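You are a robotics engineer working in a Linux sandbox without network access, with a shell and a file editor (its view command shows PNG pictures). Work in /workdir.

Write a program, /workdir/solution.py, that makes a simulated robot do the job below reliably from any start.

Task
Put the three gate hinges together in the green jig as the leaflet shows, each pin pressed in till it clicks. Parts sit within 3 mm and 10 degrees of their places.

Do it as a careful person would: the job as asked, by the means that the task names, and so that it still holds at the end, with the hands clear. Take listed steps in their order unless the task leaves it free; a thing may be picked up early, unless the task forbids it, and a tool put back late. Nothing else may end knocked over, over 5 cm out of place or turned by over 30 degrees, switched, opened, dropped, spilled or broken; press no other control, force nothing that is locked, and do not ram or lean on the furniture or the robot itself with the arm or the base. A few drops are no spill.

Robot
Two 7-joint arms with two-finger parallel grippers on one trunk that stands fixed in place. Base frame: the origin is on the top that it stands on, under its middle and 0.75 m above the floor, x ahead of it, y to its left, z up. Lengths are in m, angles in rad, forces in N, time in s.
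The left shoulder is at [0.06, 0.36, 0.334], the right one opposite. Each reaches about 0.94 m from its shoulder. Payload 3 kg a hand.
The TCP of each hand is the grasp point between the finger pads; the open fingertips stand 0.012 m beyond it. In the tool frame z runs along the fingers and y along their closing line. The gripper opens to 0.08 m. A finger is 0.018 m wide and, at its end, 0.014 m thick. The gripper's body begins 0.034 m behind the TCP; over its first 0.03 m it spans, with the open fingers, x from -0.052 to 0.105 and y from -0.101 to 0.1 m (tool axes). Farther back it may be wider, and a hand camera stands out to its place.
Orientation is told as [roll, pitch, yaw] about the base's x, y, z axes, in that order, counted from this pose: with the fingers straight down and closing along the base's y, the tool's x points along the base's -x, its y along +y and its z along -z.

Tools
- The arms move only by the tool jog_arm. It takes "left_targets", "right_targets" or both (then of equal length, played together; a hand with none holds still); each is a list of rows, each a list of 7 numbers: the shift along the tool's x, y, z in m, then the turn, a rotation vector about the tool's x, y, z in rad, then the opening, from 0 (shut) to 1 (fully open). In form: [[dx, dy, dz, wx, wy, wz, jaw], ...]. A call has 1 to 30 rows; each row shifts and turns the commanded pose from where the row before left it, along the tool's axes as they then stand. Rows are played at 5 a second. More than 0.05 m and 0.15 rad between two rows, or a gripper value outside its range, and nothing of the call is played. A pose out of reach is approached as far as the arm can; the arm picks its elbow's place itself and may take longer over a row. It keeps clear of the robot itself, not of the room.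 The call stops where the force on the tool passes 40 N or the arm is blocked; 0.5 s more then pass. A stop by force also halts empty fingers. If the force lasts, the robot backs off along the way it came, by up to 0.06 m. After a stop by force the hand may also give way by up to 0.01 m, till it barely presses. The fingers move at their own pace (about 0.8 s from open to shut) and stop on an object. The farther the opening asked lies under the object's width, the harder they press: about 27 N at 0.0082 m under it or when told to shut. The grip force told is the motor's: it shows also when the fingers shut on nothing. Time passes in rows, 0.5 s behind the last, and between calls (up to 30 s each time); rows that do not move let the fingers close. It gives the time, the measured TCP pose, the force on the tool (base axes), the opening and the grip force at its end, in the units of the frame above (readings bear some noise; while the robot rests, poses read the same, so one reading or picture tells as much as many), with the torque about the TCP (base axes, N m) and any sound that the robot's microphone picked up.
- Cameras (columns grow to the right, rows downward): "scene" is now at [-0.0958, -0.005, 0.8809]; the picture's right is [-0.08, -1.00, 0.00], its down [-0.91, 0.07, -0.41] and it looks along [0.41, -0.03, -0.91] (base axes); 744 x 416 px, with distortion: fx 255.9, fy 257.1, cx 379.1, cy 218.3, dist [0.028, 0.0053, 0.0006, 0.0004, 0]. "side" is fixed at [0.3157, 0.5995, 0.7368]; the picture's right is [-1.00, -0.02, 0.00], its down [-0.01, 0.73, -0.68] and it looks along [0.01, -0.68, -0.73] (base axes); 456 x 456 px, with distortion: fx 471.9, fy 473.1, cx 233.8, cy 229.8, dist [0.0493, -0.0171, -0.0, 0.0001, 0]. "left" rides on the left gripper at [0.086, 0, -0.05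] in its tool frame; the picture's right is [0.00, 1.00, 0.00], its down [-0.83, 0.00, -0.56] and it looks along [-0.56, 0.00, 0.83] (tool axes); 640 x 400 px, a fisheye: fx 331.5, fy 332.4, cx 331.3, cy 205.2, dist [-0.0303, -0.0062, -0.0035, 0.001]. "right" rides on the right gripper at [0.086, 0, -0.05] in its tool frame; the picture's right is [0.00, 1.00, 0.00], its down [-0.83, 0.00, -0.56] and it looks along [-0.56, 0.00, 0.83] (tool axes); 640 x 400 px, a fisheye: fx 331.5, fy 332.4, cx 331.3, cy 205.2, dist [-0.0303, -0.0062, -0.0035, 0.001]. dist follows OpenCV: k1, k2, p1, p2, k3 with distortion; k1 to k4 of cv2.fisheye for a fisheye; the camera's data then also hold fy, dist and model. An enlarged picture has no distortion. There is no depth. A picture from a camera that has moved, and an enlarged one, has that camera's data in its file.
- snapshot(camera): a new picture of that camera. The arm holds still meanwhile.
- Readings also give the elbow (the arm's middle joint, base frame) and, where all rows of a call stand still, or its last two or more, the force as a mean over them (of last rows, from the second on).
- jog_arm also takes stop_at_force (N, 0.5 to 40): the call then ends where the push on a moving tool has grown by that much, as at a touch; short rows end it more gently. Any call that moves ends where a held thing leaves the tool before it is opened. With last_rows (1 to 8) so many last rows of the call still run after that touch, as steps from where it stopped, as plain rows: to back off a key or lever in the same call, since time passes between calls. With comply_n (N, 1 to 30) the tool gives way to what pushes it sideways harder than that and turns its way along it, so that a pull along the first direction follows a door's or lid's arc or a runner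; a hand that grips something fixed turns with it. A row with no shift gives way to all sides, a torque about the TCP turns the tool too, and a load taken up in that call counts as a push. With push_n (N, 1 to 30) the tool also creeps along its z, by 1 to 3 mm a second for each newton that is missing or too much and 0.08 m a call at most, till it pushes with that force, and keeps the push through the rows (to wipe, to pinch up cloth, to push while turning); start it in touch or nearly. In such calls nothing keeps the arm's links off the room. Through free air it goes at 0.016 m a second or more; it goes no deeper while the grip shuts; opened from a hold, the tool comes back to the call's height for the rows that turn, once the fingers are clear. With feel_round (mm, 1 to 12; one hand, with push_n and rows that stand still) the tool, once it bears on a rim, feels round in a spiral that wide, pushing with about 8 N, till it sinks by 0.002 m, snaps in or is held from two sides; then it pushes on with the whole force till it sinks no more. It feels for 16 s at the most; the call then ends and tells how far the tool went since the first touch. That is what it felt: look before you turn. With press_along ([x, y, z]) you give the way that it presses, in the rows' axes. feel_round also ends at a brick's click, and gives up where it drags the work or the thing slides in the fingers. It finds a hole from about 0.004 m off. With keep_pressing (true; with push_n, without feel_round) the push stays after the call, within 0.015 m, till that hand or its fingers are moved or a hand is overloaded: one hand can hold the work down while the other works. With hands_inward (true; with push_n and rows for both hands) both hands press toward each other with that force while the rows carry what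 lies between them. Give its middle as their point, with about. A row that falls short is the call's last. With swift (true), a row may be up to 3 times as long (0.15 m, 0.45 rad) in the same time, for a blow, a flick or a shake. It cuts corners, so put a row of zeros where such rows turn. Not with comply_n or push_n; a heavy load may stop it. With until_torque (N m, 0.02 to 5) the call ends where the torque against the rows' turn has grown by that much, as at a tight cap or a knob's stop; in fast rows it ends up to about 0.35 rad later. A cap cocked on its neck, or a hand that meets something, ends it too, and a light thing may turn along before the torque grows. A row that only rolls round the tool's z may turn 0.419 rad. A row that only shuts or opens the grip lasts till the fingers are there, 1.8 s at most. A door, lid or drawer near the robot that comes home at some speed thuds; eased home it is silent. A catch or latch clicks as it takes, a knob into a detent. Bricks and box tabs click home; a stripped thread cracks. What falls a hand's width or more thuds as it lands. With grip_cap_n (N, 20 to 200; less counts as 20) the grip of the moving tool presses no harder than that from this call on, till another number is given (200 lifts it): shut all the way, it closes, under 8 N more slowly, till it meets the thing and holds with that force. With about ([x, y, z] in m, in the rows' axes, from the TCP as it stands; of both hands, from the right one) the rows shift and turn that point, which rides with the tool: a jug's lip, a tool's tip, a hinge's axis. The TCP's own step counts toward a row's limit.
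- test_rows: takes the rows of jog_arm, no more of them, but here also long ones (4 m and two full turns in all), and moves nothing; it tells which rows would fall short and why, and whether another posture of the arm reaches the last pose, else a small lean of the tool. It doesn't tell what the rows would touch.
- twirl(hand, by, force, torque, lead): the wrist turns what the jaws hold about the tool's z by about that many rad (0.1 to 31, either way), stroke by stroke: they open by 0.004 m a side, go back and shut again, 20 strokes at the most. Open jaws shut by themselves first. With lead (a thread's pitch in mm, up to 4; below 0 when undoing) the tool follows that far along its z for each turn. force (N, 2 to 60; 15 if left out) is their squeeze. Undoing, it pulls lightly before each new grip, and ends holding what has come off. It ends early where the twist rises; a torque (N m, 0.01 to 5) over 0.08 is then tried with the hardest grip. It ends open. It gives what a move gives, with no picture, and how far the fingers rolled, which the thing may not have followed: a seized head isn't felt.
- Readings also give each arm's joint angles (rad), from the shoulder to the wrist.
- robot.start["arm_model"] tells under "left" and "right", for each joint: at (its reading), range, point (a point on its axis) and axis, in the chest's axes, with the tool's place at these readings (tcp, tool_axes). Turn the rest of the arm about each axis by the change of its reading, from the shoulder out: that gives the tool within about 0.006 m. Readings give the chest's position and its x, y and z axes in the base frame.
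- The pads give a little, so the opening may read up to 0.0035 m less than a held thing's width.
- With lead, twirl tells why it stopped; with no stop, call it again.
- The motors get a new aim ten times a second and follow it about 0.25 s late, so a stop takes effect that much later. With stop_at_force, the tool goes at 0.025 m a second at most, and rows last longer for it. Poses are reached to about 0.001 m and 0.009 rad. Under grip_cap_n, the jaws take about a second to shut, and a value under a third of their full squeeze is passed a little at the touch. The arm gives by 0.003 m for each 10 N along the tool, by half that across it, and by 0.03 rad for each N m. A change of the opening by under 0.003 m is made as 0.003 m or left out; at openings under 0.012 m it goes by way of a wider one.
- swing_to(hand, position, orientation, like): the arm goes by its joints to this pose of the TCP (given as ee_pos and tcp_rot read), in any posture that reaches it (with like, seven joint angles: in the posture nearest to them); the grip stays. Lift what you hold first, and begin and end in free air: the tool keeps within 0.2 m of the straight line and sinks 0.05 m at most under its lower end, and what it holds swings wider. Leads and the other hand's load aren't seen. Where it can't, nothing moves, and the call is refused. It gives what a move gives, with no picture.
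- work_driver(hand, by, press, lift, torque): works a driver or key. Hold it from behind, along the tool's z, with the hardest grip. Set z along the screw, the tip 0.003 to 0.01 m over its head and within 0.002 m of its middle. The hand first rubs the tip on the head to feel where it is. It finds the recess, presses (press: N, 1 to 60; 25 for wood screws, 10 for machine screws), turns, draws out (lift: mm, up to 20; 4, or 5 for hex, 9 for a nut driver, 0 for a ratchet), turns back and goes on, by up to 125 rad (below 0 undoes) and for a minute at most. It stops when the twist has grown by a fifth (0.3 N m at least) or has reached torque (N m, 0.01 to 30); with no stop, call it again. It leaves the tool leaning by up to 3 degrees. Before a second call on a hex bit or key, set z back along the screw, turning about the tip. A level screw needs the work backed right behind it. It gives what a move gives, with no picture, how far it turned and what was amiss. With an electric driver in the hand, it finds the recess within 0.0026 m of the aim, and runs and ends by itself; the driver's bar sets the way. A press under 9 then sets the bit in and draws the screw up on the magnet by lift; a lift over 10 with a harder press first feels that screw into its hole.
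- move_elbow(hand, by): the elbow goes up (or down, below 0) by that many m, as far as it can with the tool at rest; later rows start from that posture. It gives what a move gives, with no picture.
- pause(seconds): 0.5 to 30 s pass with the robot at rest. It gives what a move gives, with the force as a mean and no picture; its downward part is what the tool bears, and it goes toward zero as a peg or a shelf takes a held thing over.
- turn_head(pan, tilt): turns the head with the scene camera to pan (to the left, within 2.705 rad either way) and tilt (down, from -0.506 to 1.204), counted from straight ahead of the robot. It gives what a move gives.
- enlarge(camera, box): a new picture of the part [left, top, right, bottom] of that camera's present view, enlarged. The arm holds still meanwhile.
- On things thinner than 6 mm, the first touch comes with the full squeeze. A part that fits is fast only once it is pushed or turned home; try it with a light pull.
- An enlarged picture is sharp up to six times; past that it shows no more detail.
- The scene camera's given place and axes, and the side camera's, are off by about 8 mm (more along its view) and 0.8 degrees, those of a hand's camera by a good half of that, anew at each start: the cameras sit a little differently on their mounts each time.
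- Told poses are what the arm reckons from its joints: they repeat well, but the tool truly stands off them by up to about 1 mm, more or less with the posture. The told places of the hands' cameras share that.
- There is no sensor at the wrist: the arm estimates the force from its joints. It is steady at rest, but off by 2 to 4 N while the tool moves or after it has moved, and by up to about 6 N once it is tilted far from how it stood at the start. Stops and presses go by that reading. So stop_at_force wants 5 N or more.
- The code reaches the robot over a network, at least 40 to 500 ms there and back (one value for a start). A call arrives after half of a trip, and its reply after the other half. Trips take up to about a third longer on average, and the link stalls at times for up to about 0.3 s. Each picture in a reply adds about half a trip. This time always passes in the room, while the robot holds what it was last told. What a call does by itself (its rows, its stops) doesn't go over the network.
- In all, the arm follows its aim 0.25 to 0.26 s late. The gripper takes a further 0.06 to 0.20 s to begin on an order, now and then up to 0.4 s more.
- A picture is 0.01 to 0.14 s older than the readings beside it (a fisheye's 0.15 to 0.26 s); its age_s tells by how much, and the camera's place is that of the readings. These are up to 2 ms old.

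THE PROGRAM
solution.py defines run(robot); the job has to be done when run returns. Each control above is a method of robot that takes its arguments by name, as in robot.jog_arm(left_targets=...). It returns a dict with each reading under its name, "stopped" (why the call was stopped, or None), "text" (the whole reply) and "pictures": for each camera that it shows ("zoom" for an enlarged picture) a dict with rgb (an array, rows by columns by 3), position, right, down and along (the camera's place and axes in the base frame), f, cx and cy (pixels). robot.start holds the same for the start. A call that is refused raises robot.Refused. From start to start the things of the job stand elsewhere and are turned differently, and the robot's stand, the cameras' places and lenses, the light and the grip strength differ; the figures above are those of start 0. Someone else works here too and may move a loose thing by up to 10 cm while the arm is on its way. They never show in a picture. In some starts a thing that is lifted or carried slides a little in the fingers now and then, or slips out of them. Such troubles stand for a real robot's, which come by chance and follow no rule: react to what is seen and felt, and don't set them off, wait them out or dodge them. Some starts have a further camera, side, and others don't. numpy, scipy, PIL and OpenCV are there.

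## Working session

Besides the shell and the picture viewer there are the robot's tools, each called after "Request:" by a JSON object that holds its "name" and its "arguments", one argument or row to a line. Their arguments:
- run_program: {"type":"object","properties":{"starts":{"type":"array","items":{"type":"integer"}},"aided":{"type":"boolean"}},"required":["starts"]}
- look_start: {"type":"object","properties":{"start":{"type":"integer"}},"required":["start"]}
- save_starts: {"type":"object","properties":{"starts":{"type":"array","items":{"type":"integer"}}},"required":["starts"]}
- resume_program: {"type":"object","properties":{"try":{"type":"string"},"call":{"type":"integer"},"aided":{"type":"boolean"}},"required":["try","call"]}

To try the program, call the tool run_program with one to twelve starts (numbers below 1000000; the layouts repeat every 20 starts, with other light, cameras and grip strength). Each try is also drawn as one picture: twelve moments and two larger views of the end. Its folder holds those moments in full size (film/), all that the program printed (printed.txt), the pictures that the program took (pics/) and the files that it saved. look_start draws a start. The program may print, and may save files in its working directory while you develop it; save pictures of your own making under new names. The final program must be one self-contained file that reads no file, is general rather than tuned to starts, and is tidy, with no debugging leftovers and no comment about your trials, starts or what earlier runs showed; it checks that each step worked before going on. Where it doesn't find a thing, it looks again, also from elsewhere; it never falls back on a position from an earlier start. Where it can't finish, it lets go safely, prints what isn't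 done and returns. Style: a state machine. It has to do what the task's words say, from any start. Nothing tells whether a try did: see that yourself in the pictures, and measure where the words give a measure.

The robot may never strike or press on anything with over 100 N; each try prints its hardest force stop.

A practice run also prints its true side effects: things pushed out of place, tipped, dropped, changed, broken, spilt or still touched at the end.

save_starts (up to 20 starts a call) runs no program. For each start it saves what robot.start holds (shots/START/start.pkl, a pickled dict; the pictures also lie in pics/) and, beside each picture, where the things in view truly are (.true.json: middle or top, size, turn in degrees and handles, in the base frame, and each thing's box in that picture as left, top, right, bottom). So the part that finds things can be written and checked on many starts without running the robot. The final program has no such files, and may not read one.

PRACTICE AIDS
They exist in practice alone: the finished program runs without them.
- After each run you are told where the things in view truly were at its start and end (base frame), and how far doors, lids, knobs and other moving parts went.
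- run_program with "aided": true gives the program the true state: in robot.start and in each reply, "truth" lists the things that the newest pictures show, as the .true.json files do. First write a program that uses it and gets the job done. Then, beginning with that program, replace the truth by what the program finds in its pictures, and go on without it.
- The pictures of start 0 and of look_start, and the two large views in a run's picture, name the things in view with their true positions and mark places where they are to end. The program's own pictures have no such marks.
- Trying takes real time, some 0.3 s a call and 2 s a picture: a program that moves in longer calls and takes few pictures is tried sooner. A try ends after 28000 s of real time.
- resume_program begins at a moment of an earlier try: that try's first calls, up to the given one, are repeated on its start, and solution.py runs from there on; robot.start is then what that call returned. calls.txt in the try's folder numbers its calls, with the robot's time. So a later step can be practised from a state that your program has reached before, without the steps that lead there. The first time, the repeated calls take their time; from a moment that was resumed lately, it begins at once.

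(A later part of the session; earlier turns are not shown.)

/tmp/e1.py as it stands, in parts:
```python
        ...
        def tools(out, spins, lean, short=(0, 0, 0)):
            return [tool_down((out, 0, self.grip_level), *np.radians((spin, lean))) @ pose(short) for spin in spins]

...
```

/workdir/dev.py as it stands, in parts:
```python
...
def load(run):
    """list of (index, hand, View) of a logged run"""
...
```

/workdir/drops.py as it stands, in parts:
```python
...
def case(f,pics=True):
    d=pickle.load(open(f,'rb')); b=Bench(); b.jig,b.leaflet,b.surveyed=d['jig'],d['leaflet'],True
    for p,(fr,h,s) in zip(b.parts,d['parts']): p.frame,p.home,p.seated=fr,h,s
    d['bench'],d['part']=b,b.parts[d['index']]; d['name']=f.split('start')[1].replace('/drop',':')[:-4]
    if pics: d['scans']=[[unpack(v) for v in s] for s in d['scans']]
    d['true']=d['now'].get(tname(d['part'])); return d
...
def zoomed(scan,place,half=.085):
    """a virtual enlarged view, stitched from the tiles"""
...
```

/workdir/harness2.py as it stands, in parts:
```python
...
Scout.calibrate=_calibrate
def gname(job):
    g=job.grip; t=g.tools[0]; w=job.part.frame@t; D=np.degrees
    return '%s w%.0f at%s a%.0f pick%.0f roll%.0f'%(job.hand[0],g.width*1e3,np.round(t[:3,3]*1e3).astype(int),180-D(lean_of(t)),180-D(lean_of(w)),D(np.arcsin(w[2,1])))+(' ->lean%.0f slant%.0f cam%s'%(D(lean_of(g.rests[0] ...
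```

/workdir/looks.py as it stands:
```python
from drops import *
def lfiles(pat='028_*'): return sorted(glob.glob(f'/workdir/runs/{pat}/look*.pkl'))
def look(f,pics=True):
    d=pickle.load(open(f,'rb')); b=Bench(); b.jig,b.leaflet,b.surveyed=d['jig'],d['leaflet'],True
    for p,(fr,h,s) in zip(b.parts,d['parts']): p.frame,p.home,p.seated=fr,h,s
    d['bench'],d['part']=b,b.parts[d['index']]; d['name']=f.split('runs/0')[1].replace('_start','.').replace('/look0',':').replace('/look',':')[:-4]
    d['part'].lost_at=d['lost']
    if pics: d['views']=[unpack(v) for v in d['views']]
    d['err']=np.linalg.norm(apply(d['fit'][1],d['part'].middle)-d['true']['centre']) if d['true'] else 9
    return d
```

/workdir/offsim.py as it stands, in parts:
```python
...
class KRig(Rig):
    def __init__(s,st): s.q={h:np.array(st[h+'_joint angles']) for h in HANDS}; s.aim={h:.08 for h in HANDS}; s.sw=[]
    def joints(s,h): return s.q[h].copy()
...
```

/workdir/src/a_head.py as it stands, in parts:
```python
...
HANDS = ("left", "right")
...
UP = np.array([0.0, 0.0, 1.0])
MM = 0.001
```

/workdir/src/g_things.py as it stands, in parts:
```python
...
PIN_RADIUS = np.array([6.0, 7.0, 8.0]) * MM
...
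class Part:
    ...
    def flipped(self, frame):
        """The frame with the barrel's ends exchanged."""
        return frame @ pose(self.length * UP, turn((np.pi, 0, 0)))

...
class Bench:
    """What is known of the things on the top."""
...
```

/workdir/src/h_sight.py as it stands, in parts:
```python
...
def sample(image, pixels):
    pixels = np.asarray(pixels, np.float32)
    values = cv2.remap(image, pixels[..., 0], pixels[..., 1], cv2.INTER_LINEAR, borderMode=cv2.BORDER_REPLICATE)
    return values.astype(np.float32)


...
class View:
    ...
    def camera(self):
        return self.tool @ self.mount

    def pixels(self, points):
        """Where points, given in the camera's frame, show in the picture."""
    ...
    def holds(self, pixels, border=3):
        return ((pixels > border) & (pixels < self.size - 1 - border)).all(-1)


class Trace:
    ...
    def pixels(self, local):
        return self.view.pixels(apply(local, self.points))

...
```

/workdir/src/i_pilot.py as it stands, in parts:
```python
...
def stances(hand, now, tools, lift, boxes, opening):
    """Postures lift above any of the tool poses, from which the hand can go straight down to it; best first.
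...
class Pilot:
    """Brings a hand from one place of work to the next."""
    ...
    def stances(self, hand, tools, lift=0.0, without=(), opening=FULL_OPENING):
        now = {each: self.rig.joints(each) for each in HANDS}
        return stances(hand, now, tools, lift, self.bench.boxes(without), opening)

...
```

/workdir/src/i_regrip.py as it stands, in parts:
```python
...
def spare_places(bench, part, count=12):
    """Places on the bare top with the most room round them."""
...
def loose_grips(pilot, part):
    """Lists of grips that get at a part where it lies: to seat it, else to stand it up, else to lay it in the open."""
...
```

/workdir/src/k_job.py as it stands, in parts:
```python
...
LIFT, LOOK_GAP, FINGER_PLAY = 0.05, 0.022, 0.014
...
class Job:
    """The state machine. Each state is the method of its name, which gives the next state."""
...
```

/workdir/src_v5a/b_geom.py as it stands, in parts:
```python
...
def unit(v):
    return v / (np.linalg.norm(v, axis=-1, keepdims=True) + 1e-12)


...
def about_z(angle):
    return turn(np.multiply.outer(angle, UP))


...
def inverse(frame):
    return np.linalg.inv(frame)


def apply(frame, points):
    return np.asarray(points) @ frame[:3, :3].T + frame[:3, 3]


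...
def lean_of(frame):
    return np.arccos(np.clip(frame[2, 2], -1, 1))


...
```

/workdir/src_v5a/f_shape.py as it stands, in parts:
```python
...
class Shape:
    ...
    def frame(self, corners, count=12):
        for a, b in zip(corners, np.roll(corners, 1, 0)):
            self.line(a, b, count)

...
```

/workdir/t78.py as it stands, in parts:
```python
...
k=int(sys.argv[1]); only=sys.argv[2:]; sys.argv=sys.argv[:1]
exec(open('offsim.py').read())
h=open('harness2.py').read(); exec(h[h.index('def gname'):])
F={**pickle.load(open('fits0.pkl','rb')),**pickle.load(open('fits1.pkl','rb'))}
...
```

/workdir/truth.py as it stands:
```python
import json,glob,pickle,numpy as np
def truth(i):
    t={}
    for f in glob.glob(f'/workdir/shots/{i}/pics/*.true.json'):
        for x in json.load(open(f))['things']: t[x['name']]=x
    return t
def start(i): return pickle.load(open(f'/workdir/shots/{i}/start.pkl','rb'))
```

View /workdir/pics/z.png

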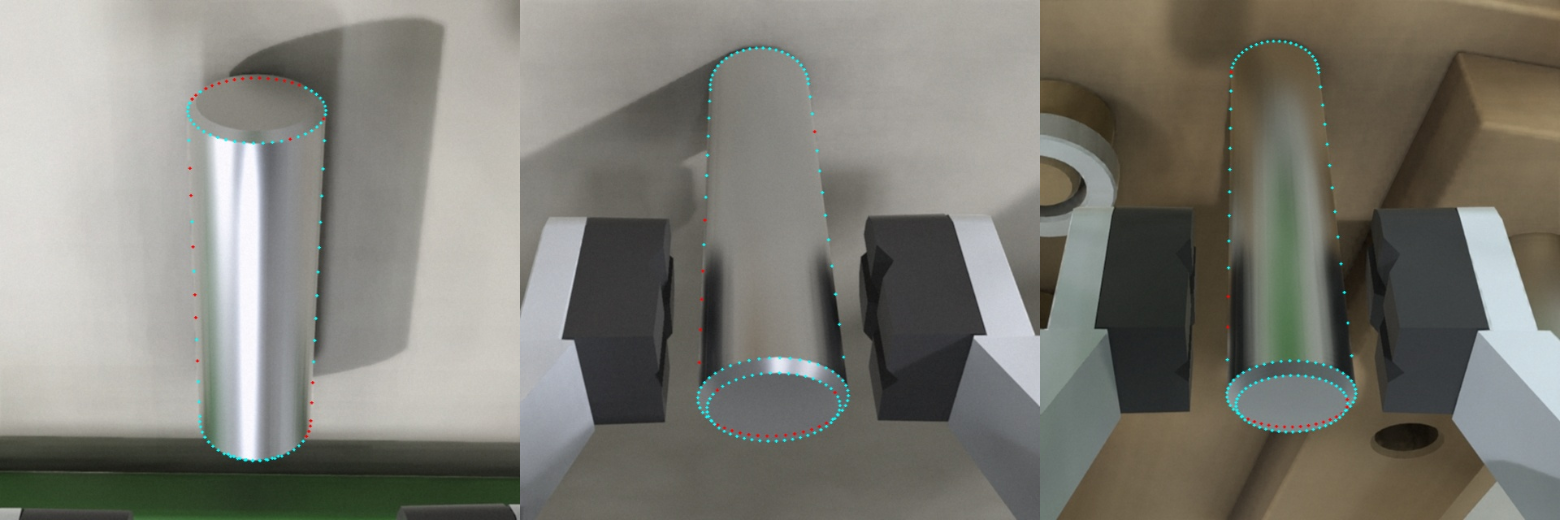

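```bash
cd /workdir; grep -l -- '-- tamp' runs/02[0-6]*/printed.txt; sed -n 1,60p offsim.py | cut -c1-170; cat > t83.py <<'E'
import sys,glob
only=sys.argv[1:]; sys.argv=sys.argv[:1]
exec(open('offsim.py').read())
h=open('harness2.py').read(); exec(h[h.index('def gname'):])
def mk(f):
    d=pickle.load(open(f,'rb')); job=Job.__new__(Job); B=job.bench=Bench(); B.jig,B.leaflet,B.surveyed=d['jig'],d['leaflet'],True
    for p,(a,hh,s) in zip(B.parts,d['parts']): p.frame,p.home,p.seated=a,hh,s
    rig=job.rig=KRig({h+'_joint angles':d['joints'][h] for h in HANDS}); job.pilot=Pilot(rig,B); job.held=None
    p=job.part=B.parts[d['index']]; p.frame=d['fit'][1]; return job
for n in only:
    job=mk('runs/028_start%s/look%04d.pkl'%(n.split(':')[0],int(n.split(':')[1]))); p=job.part
    print(np.round(job.bench.leaflet[:2,3],2),np.round(np.array(spare_places(job.bench,p))[:,:2],2).tolist())
    G=loose_grips(job.pilot,p); next(G); gs=next(G); print(len(gs))
    for g in sorted(gs,key=lambda g:g.cost)[:14]:
        job.grip=g; job.hand='left'
        print(gname(job),'c%.1f'%g.cost,[[len(job.pilot.stances(h,T,LIFT,[p],None)) for T in ([p.frame@t for t in g.tools],[r@g.tools[0] for r in g.rests])] for h in HANDS])
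E
OMP_NUM_THREADS=1 python3 t83.py 2:342
```

```text
runs/024_start81/printed.txt
# offline: kinematic run through the whole job, for the planner alone
import glob,sys,time,os
SRC=os.environ.get('SRC','src')
for f in sorted(glob.glob(f'/workdir/{SRC}/[a-k]_*.py')): exec(compile(open(f).read(),f,'exec'))
exec(open('/workdir/devlib.py').read())
from truth import truth,start
def jac(hand,q):
    frames=link_frames(hand,q); axes=frames[:,1:8,:3,2]
    return np.concatenate([np.cross(axes,frames[:,8:,:3,3]-frames[:,1:8,:3,3]),axes],2)
sig=lambda h,q: np.linalg.svd(jac(h,q),compute_uv=False)[:,-1]
class KRig(Rig):
    def __init__(s,st): s.q={h:np.array(st[h+'_joint angles']) for h in HANDS}; s.aim={h:.08 for h in HANDS}; s.sw=[]
    def joints(s,h): return s.q[h].copy()
    def tool(s,h): return link_frames(h,s.q[h])[0,8]
    def opening(s,h): return s.aim[h]
    def call(s,*a,**k): pass
    def reaches(s,*a): return True
    def set_opening(s,h,o): s.aim[h]=o
    def swing(s,h,q):
        w=np.linspace(s.q[h],q,25); s.sw.append((np.abs(q-s.q[h]).max(),sig(h,w).min(),((w[:,3]>2.8)&(w[:,4]<-1.05)&(w[:,5]>.42)).any())); s.q[h]=np.array(q); return 0.
    def jog(s,h,*goals,**k):
        for g in goals: s.q[h]=glide(h,s.q[h],g)[0,-1]
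import pickle
_route=Space.route; HARD=[]
def route(self,a,b,**k):
    t=time.process_time(); w=_route(self,a,b,**k); t=time.process_time()-t
    if os.environ.get('HARD') and (w is None or len(w)>1):
        HARD.append((n,self.__dict__,a,b,w,t)); pickle.dump(HARD,open(os.environ['HARD'],'wb'))
    return w
Space.route=route
for n in map(int,sys.argv[1:]):
    t=truth(n); job=Job.__new__(Job); B=job.bench=Bench(); rig=job.rig=KRig(start(n)); job.pilot=Pilot(rig,B); job.held=None
    B.jig=true_jig(t); B.leaflet=true_leaflet(t); B.surveyed=True; out=[]; t0=time.process_time()
    for h in HANDS: rig.q[h]=REST_POSTURES[0].copy()
    for p in B.parts: p.frame=p.home=true_part(t,p)
    for p in B.parts:
        job.part=p; tag='%s%d'%(p.kind[0],p.size)
        if p.name=='small washer' and B.room_for_washers()<FOOT_ROOM:
            job.lower=lambda *a: (rig.jog(job.hand,job.goal),True)[1]
            try: job.slide_board(); out.append('slide:'+job.hand[0])
            except Trouble as e: out.append('SLIDE '+str(e))
        for k in range(4):
          try:
            c=job.choose_grip(); h=job.hand; rig.aim[h]=job.grip.width+FINGER_PLAY
            st=job.pilot.take_up(c); rig.jog(h,st.tool); job.held=inverse(st.tool)@p.frame; home=p.frame; p.frame=None
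            rig.aim[h]=job.grip.width; rig.jog(h,shifted(st.tool,LIFT*UP)); job.pilot.load[h]=p.balls(job.held)
            seat=B.jig@p.seat
            f=job.bring_over([seat@standing(0,0,0,y) for y in ([0] if p.reach else np.arange(18)*np.pi/9)],p.depth+LOOK_GAP,B.stack(p.size))
            job.forget_load()
            if c[0].slack<.006 or job.grip.cost>.9: out.append('%s:%s%.1f s%.0f'%(tag,job.hand[0],job.grip.cost,c[0].slack*1e3))
            break
          except Trouble as e:
            out.append('%s:!%s'%(tag,str(e)[:28])); job.blame_grip(); p.frame=p.home; job.forget_load()
        p.seated=True; p.frame=B.jig@p.seat
    S=np.array(rig.sw,float)
    print(n,'%.0fs swings %d len %.0f sing %d famA %d'%(time.process_time()-t0,len(S),S[:,0].sum(),(S[:,1]<.03).sum(),S[:,2].sum()),*out,flush=True)
[ 0.49 -0.04] [[0.46, -0.42], [0.46, -0.34], [0.5, 0.34]]
132
l w27 at[-4 -8 28] a65 pick29 roll15 ->lean0 slant65 cam^ c1.8 [[0, 0], [0, 0]]
l w27 at[-4 -8 28] a65 pick29 roll-15 ->lean0 slant65 camv c1.8 [[0, 0], [0, 0]]
l w27 at[-4 -8 28] a60 pick33 roll15 ->lean0 slant60 cam^ c1.8 [[0, 0], [0, 21]]
l w27 at[-4 -8 28] a60 pick33 roll-15 ->lean0 slant60 camv c1.8 [[0, 0], [0, 0]]
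l w27 at[-4 -8 28] a55 pick38 roll-15 ->lean0 slant55 camv c1.8 [[0, 0], [0, 0]]
l w27 at[-4 -8 28] a55 pick38 roll15 ->lean0 slant55 cam^ c1.8 [[0, 30], [0, 30]]
l w27 at[-4 -8 28] a50 pick42 roll-15 ->lean0 slant50 camv c1.9 [[0, 0], [0, 0]]
l w27 at[-4 -8 28] a50 pick42 roll15 ->lean0 slant50 cam^ c1.9 [[0, 30], [0, 30]]
l w27 at[-4 -8 28] a45 pick47 roll-15 ->lean0 slant45 camv c1.9 [[0, 0], [0, 0]]
l w27 at[-4 -8 28] a45 pick47 roll15 ->lean0 slant45 cam^ c1.9 [[0, 30], [0, 30]]
l w27 at[-4 -8 47] a65 pick29 roll15 ->lean0 slant65 cam^ c1.9 [[0, 0], [0, 28]]
l w27 at[-4 -8 47] a65 pick29 roll-15 ->lean0 slant65 camv c1.9 [[0, 0], [0, 0]]
l w27 at[-4 -8 47] a60 pick33 roll15 ->lean0 slant60 cam^ c2.0 [[0, 30], [0, 30]]
l w27 at[-4 -8 47] a60 pick33 roll-15 ->lean0 slant60 camv c2.0 [[0, 0], [0, 0]]
```

```bash
cd /workdir; grep -E '^\s+\[(52[3-8]|86[2-6]|87[2-6])\]' -A1 runs/028_start2/printed.txt | grep -v '^--' | cut -c1-230; grep -B9 -A3 -- '-- tamp' runs/024_start81/printed.txt | cut -c1-150
```

```text
  [523] 832s pause l {'seconds': 0.5} p[0.4962, 0.338, 0.0617] r[0.0, 0.012, -2.618] F[-1.5, -0.2, 0.5] w0.0636 
# see_lying [1.0 0.2 0.3 | -0.0 0.1 0.2] q 0.69
  [525] 836s jog_arm l {'stop_at_force': 8} p[0.4975, 0.3382, 0.0124] r[0.0, 0.01, -2.618] F[-3.0, 0.2, 6.6] w0.0636 
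# miss [0.1 -0.0 0.4 | -0.0 -0.0 -0.1] True
  [526] 837s jog_arm l  p[0.4976, 0.3383, 0.0125] r[-0.003, 0.009, -2.618] F[-1.6, 0.6, 0.1] w0.0596 stopped in row 1 (left hand): the force on the tool passed its limit at 40 N (the readings are from after the stop)
  [527] 839s jog_arm l  p[0.4977, 0.3382, 0.0626] r[-0.002, 0.011, -2.616] F[-1.2, -0.1, -1.7] w0.0 
# see_held [0.0 0.0 0.0 | 0.0 0.0 0.0] q 0.00 0
  [528] 840s jog_arm l  p[0.4972, 0.3381, 0.0621] r[-0.002, 0.011, -2.618] F[-0.7, 0.1, -1.4] w0.03 
  [529] 842s jog_arm l  p[0.4978, 0.3387, 0.1228] r[-0.002, 0.011, -2.616] F[-1.2, 0.8, -1.0] w0.03 
  [862] 1449s pause r {'seconds': 0.5} p[0.2099, -0.0915, 0.0631] r[-0.002, 0.175, 0.798] F[1.5, 1.4, 0.3] w0.0596 
# see_lying [-2.1 -0.8 -0.1 | 0.0 0.0 -0.6] q 0.79
  [864] 1452s jog_arm r {'stop_at_force': 8} p[0.2073, -0.0909, 0.0257] r[-0.001, 0.175, 0.791] F[0.6, -1.0, 0.9] w0.0596 stopped in row 8 (right hand): the force on the tool passed its limit at 64 N (the readings are from after t
  [865] 1453s jog_arm r {'stop_at_force': 12} p[0.2076, -0.092, 0.0257] r[0.001, 0.175, 0.792] F[-2.6, -4.0, 9.8] w0.0596 stopped in row 3 (right hand): the force on the tool changed by as much as was asked
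# miss [-0.1 -0.2 12.6 | 0.0 0.0 0.2] False
  [866] 1454s jog_arm r  p[0.2079, -0.0921, 0.0257] r[0.0, 0.175, 0.791] F[0.6, 0.5, -1.0] w0.0696 
  [867] 1456s jog_arm r  p[0.2075, -0.0925, 0.0858] r[0.002, 0.173, 0.791] F[0.7, -1.3, -0.1] w0.0696 
  [872] 1470s pause r {'seconds': 0.5} p[0.2076, -0.0917, 0.0616] r[-0.001, 0.002, -2.354] F[0.8, 0.4, -0.2] w0.0596 
# see_lying [-2.8 -2.2 0.2 | 0.0 0.0 0.0] q 0.65
  [874] 1472s jog_arm r {'stop_at_force': 8} p[0.2051, -0.0939, 0.0252] r[-0.001, 0.002, -2.354] F[1.5, 0.2, 0.4] w0.0596 stopped in row 9 (right hand): the force on the tool changed by as much as was asked
  [875] 1474s jog_arm r {'stop_at_force': 12} p[0.2053, -0.0939, 0.0253] r[-0.007, -0.002, -2.349] F[1.3, 0.8, -0.3] w0.0596 stopped in row 3 (right hand): the force on the tool changed by as much as was asked
# miss [0.5 0.2 13.2 | 0.2 0.4 0.2] False
  [876] 1475s jog_arm r  p[0.2052, -0.094, 0.0254] r[0.0, -0.005, -2.347] F[0.4, 0.9, 0.3] w0.0696 
  [877] 1476s jog_arm r  p[0.2051, -0.094, 0.0851] r[0.002, -0.007, -2.349] F[1.6, -0.2, -0.4] w0.0696 
# see_in_jig [-0.3 0.3 -1.0 | -0.1 -0.1 0.0] q 0.21
# note large washer None False []
The large washer does not sit as it should.
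-- search
  [294] 591s swing_to l  p[0.3307, 0.0976, 0.2143] r[0.0, 0.433, 0.1] F[-1.0, 1.3, 0.7] w0.037 dq 0.04 
  [296] 593s pause l {'seconds': 0.5} p[0.3307, 0.0973, 0.2142] r[0.0, 0.433, 0.1] F[-0.7, 1.5, 0.7] w0.037 
  [303] 601s swing_to l  p[0.3283, -0.0051, 0.2142] r[0.007, 0.431, -0.297] F[-0.6, 2.9, -1.9] w0.037 dq 0.04 
  [305] 603s pause l {'seconds': 0.5} p[0.3284, -0.0052, 0.2143] r[-0.002, 0.431, -0.302] F[-0.7, 2.0, 1.1] w0.037 
# note large washer [0.0 -0.6 24.0 | 0.0 0.0 -176.4] False []
-- tamp
  [312] 616s swing_to l  p[0.275, 0.0507, 0.137] r[0.002, 0.0, -0.523] F[-0.4, 1.9, 0.7] w0.037 dq 0.01 
  [314] 618s pause l {'seconds': 0.5} p[0.2751, 0.0508, 0.1369] r[0.002, 0.002, -0.523] F[-0.1, 1.8, 0.8] w0.037 
  [315] 620s jog_arm l  p[0.2751, 0.0508, 0.1368] r[0.002, 0.002, -0.523] F[-0.2, 1.9, 0.7] w0.0199 
--
# see_in_jig [-0.6 0.2 -1.2 | -0.1 -0.2 -0.0] q 0.18
# note large washer None False []
The large washer does not sit as it should.
-- search
  [322] 634s swing_to l  p[0.3313, 0.0975, 0.215] r[0.0, 0.426, 0.105] F[-2.2, 1.5, 1.6] w0.0398 dq 0.08 
  [324] 636s pause l {'seconds': 0.5} p[0.3312, 0.0973, 0.2147] r[0.0, 0.426, 0.103] F[-2.6, 1.5, 1.4] w0.0398 
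  [331] 644s swing_to l  p[0.3286, -0.0047, 0.2142] r[0.002, 0.435, -0.304] F[-0.3, 1.5, -1.3] w0.0398 dq 0.08 
  [333] 646s pause l {'seconds': 0.5} p[0.3287, -0.0044, 0.2144] r[0.0, 0.433, -0.3] F[-0.6, 1.7, -0.5] w0.0398 
# note large washer [-0.4 -0.4 24.0 | 0.0 0.0 -176.4] False []
-- tamp
  [340] 658s swing_to l  p[0.2755, 0.051, 0.1371] r[0.003, 0.0, -0.522] F[0.7, 1.1, -0.6] w0.0398 dq 0.05 
  [342] 661s pause l {'seconds': 0.5} p[0.2753, 0.051, 0.1369] r[0.003, 0.002, -0.522] F[0.5, 1.0, -0.6] w0.0398 
  [343] 662s jog_arm l  p[0.2753, 0.051, 0.1368] r[0.003, 0.002, -0.522] F[0.6, 1.0, -0.5] w0.0199 
--
# see_in_jig [-0.4 0.3 -1.1 | -0.0 -0.1 0.0] q 0.19
# note large washer None False []
The large washer does not sit as it should.
-- search
  [350] 675s swing_to l  p[0.3309, 0.0976, 0.2145] r[0.004, 0.431, 0.103] F[0.1, 0.4, 1.5] w0.0398 dq 0.11 
  [352] 678s pause l {'seconds': 0.5} p[0.331, 0.0972, 0.2147] r[0.004, 0.431, 0.101] F[-0.5, 1.2, 1.1] w0.0398 
  [359] 687s swing_to l  p[0.3286, -0.0046, 0.2149] r[0.003, 0.429, -0.295] F[-0.6, 2.6, -0.3] w0.0398 dq 0.11 
  [361] 689s pause l {'seconds': 0.5} p[0.3285, -0.0047, 0.2149] r[0.003, 0.429, -0.295] F[-0.4, 2.7, -0.2] w0.0398 
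# note large washer [0.0 -0.4 24.0 | 0.0 0.0 -176.4] False []
-- tamp
  [368] 702s swing_to l  p[0.2747, 0.0509, 0.1369] r[0.0, 0.002, -0.525] F[-0.6, 2.8, -0.8] w0.0398 dq 0.08 
  [370] 704s pause l {'seconds': 0.5} p[0.2747, 0.051, 0.1369] r[0.0, 0.002, -0.525] F[-0.6, 2.9, -0.8] w0.0398 
  [371] 706s jog_arm l  p[0.2747, 0.0509, 0.137] r[0.0, 0.002, -0.525] F[-0.6, 2.7, -0.8] w0.0199 
--
# see_in_jig [-0.2 0.3 -0.8 | -0.1 -0.1 -0.0] q 0.15
# note large washer None False []
The large washer does not sit as it should.
-- search
  [378] 720s swing_to l  p[0.3307, 0.0979, 0.2149] r[0.004, 0.429, 0.101] F[-0.5, 1.7, 0.5] w0.0398 dq 0.05 
  [380] 722s pause l {'seconds': 0.5} p[0.3307, 0.0976, 0.2147] r[0.004, 0.429, 0.099] F[-0.6, 1.6, 0.4] w0.0398 
  [387] 731s swing_to l  p[0.3289, -0.0037, 0.2148] r[-0.004, 0.431, -0.3] F[-1.5, 1.4, 0.0] w0.0398 dq 0.04 
  [389] 734s pause l {'seconds': 0.5} p[0.3289, -0.0037, 0.2148] r[-0.004, 0.431, -0.3] F[-1.5, 1.3, 0.0] w0.0398 
# note large washer [-0.5 -0.4 24.0 | 0.0 0.0 -176.4] False []
-- tamp
  [396] 746s swing_to l  p[0.2755, 0.0514, 0.1377] r[0.0, -0.005, -0.527] F[-1.5, 0.3, 0.8] w0.0398 dq 0.02 
  [398] 748s pause l {'seconds': 0.5} p[0.2755, 0.0522, 0.1375] r[0.0, -0.004, -0.525] F[-0.9, 0.0, 0.8] w0.0398 
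  [399] 751s jog_arm l  p[0.275, 0.0512, 0.1376] r[0.0, -0.004, -0.525] F[-1.3, 1.2, -0.1] w0.0199 
--
# see_in_jig [0.2 -0.2 0.4 | 0.1 0.1 -0.0] q 0.23
# note large washer None False []
The large washer does not sit as it should.
-- search
  [406] 764s swing_to l  p[0.3306, 0.0976, 0.2143] r[-0.002, 0.427, 0.103] F[0.8, 0.6, -1.0] w0.0398 dq 0.09 
  [408] 766s pause l {'seconds': 0.5} p[0.3306, 0.0974, 0.2141] r[-0.002, 0.426, 0.103] F[0.7, 0.5, -1.0] w0.0398 
  [415] 775s swing_to l  p[0.3286, -0.0048, 0.2139] r[-0.002, 0.426, -0.3] F[-0.4, 2.6, 1.1] w0.0398 dq 0.08 
  [417] 777s pause l {'seconds': 0.5} p[0.3287, -0.0048, 0.2143] r[0.0, 0.426, -0.3] F[-0.8, 2.4, 0.3] w0.0398 
# note large washer [-0.1 -0.4 24.1 | 0.0 0.0 -176.4] False []
-- tamp
  [424] 789s swing_to l  p[0.2756, 0.0509, 0.1374] r[0.0, 0.0, -0.522] F[-0.4, -0.6, -0.3] w0.0398 dq 0.06 
  [426] 792s pause l {'seconds': 0.5} p[0.2755, 0.0509, 0.1373] r[0.002, 0.002, -0.522] F[-1.1, -0.6, 0.0] w0.0398 
  [427] 793s jog_arm l  p[0.2755, 0.0509, 0.1372] r[0.002, 0.002, -0.522] F[-1.1, -0.6, -0.2] w0.0199 
```

```bash
cd /workdir; cat > t84.py <<'E'
from looks import *
def mouth(view,part,frame):
    eye=unit(apply(inverse(frame),view.camera[:3,3])-part.length*UP)
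    spokes=about_z(np.add.outer((0,np.pi),(-.4,-.2,0,.2,.4)).ravel())@unit(np.cross(eye,UP))
    points=part.length*UP+spokes[:,None]*(PIN_RADIUS[part.size]+np.linspace(-1.5,2,15)*MM)[:,None]
    px=view.pixels(apply(inverse(view.camera)@frame,points))
    if eye[2]<.1 or not view.holds(px).all(): return None
    prof=np.sqrt(sample(cv2.GaussianBlur(view.image,(0,0),1),px)+10)
    return '%.2f:%.1f'%(eye[2],np.median(np.ptp(prof,axis=1).mean(1)))
for f in lfiles():
    d=look(f); p=d['part']; q,fr=d['fit']
    if p.kind!='lower leaf' or d['err']>.004 or d['name'] in('28.2:412','28.2:448','28.2:484','28.2:519','28.2:546','28.2:582','28.12:471','28.12:506'): continue
    print(d['name'],*[[m for m in (mouth(v,p,w) for v in d['views']) if m] for w in (fr,p.flipped(fr))])
F={**pickle.load(open('fits0.pkl','rb')),**pickle.load(open('fits1.pkl','rb'))}
for n,(f,q,fr,e) in F.items():
    d=case(f,False); p=d['part']
    if p.kind!='lower leaf' or e>4: continue
    d=case(f); vs=[zoomed(s,apply(fr,p.middle)) for s in d['scans']]
    print(n,d['true']['tilt'],'%.0f'%np.degrees(lean_of(fr)),*[[m for m in (mouth(v,p,w) for v in vs) if m] for w in (fr,p.flipped(fr))])
E
python3 t84.py | tr -d "',"
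```

```text
28.1:125 [0.98:4.0 0.85:8.3 0.97:3.4] []
28.1:178 [0.98:3.0 0.84:7.0 0.96:2.2] []
28.12:156 [0.95:3.1 0.93:5.0 0.96:2.8] []
28.12:241 [0.15:0.2] [0.22:2.1]
28.12:275 [0.14:0.1] []
28.12:327 [] [0.32:5.2 0.16:2.2]
28.12:362 [0.17:1.6] [0.17:0.1]
28.12:399 [] [0.32:5.4 0.16:2.0]
28.12:434 [0.16:1.4] [0.17:0.1]
28.12:543 [0.31:4.3 0.15:1.6] []
28.2:180 [] [0.28:3.5]
28.2:196 [0.26:3.2 0.23:2.8] []
28.2:212 [] [0.23:2.4 0.21:1.5]
28.2:240 [0.25:3.1 0.21:1.6] []
28.2:305 [0.23:3.1] [0.16:0.2]
28.2:342 [0.30:3.6 0.15:3.2] []
28.2:378 [0.30:3.5 0.15:3.6] []
28.2:618 [0.30:3.2 0.15:3.5] []
28.5:178 [0.58:3.9 0.31:2.1] []
28.5:227 [0.95:1.9 0.92:3.9 0.98:1.8] []
1:01 0 0 [1.00:2.3 0.94:5.0 0.79:7.7] []
12:01 90 90 [0.27:3.6 0.53:6.4] []
5:00 90 91 [] [0.23:0.2 0.38:0.3]
2:02 0 0 [0.98:3.9 0.96:4.5 0.82:5.5] []
4:02 0 0 [0.98:4.0 0.91:4.9 0.76:7.1] []
7:00 0 0 [0.99:3.5 0.90:5.6 0.75:9.3] []
```

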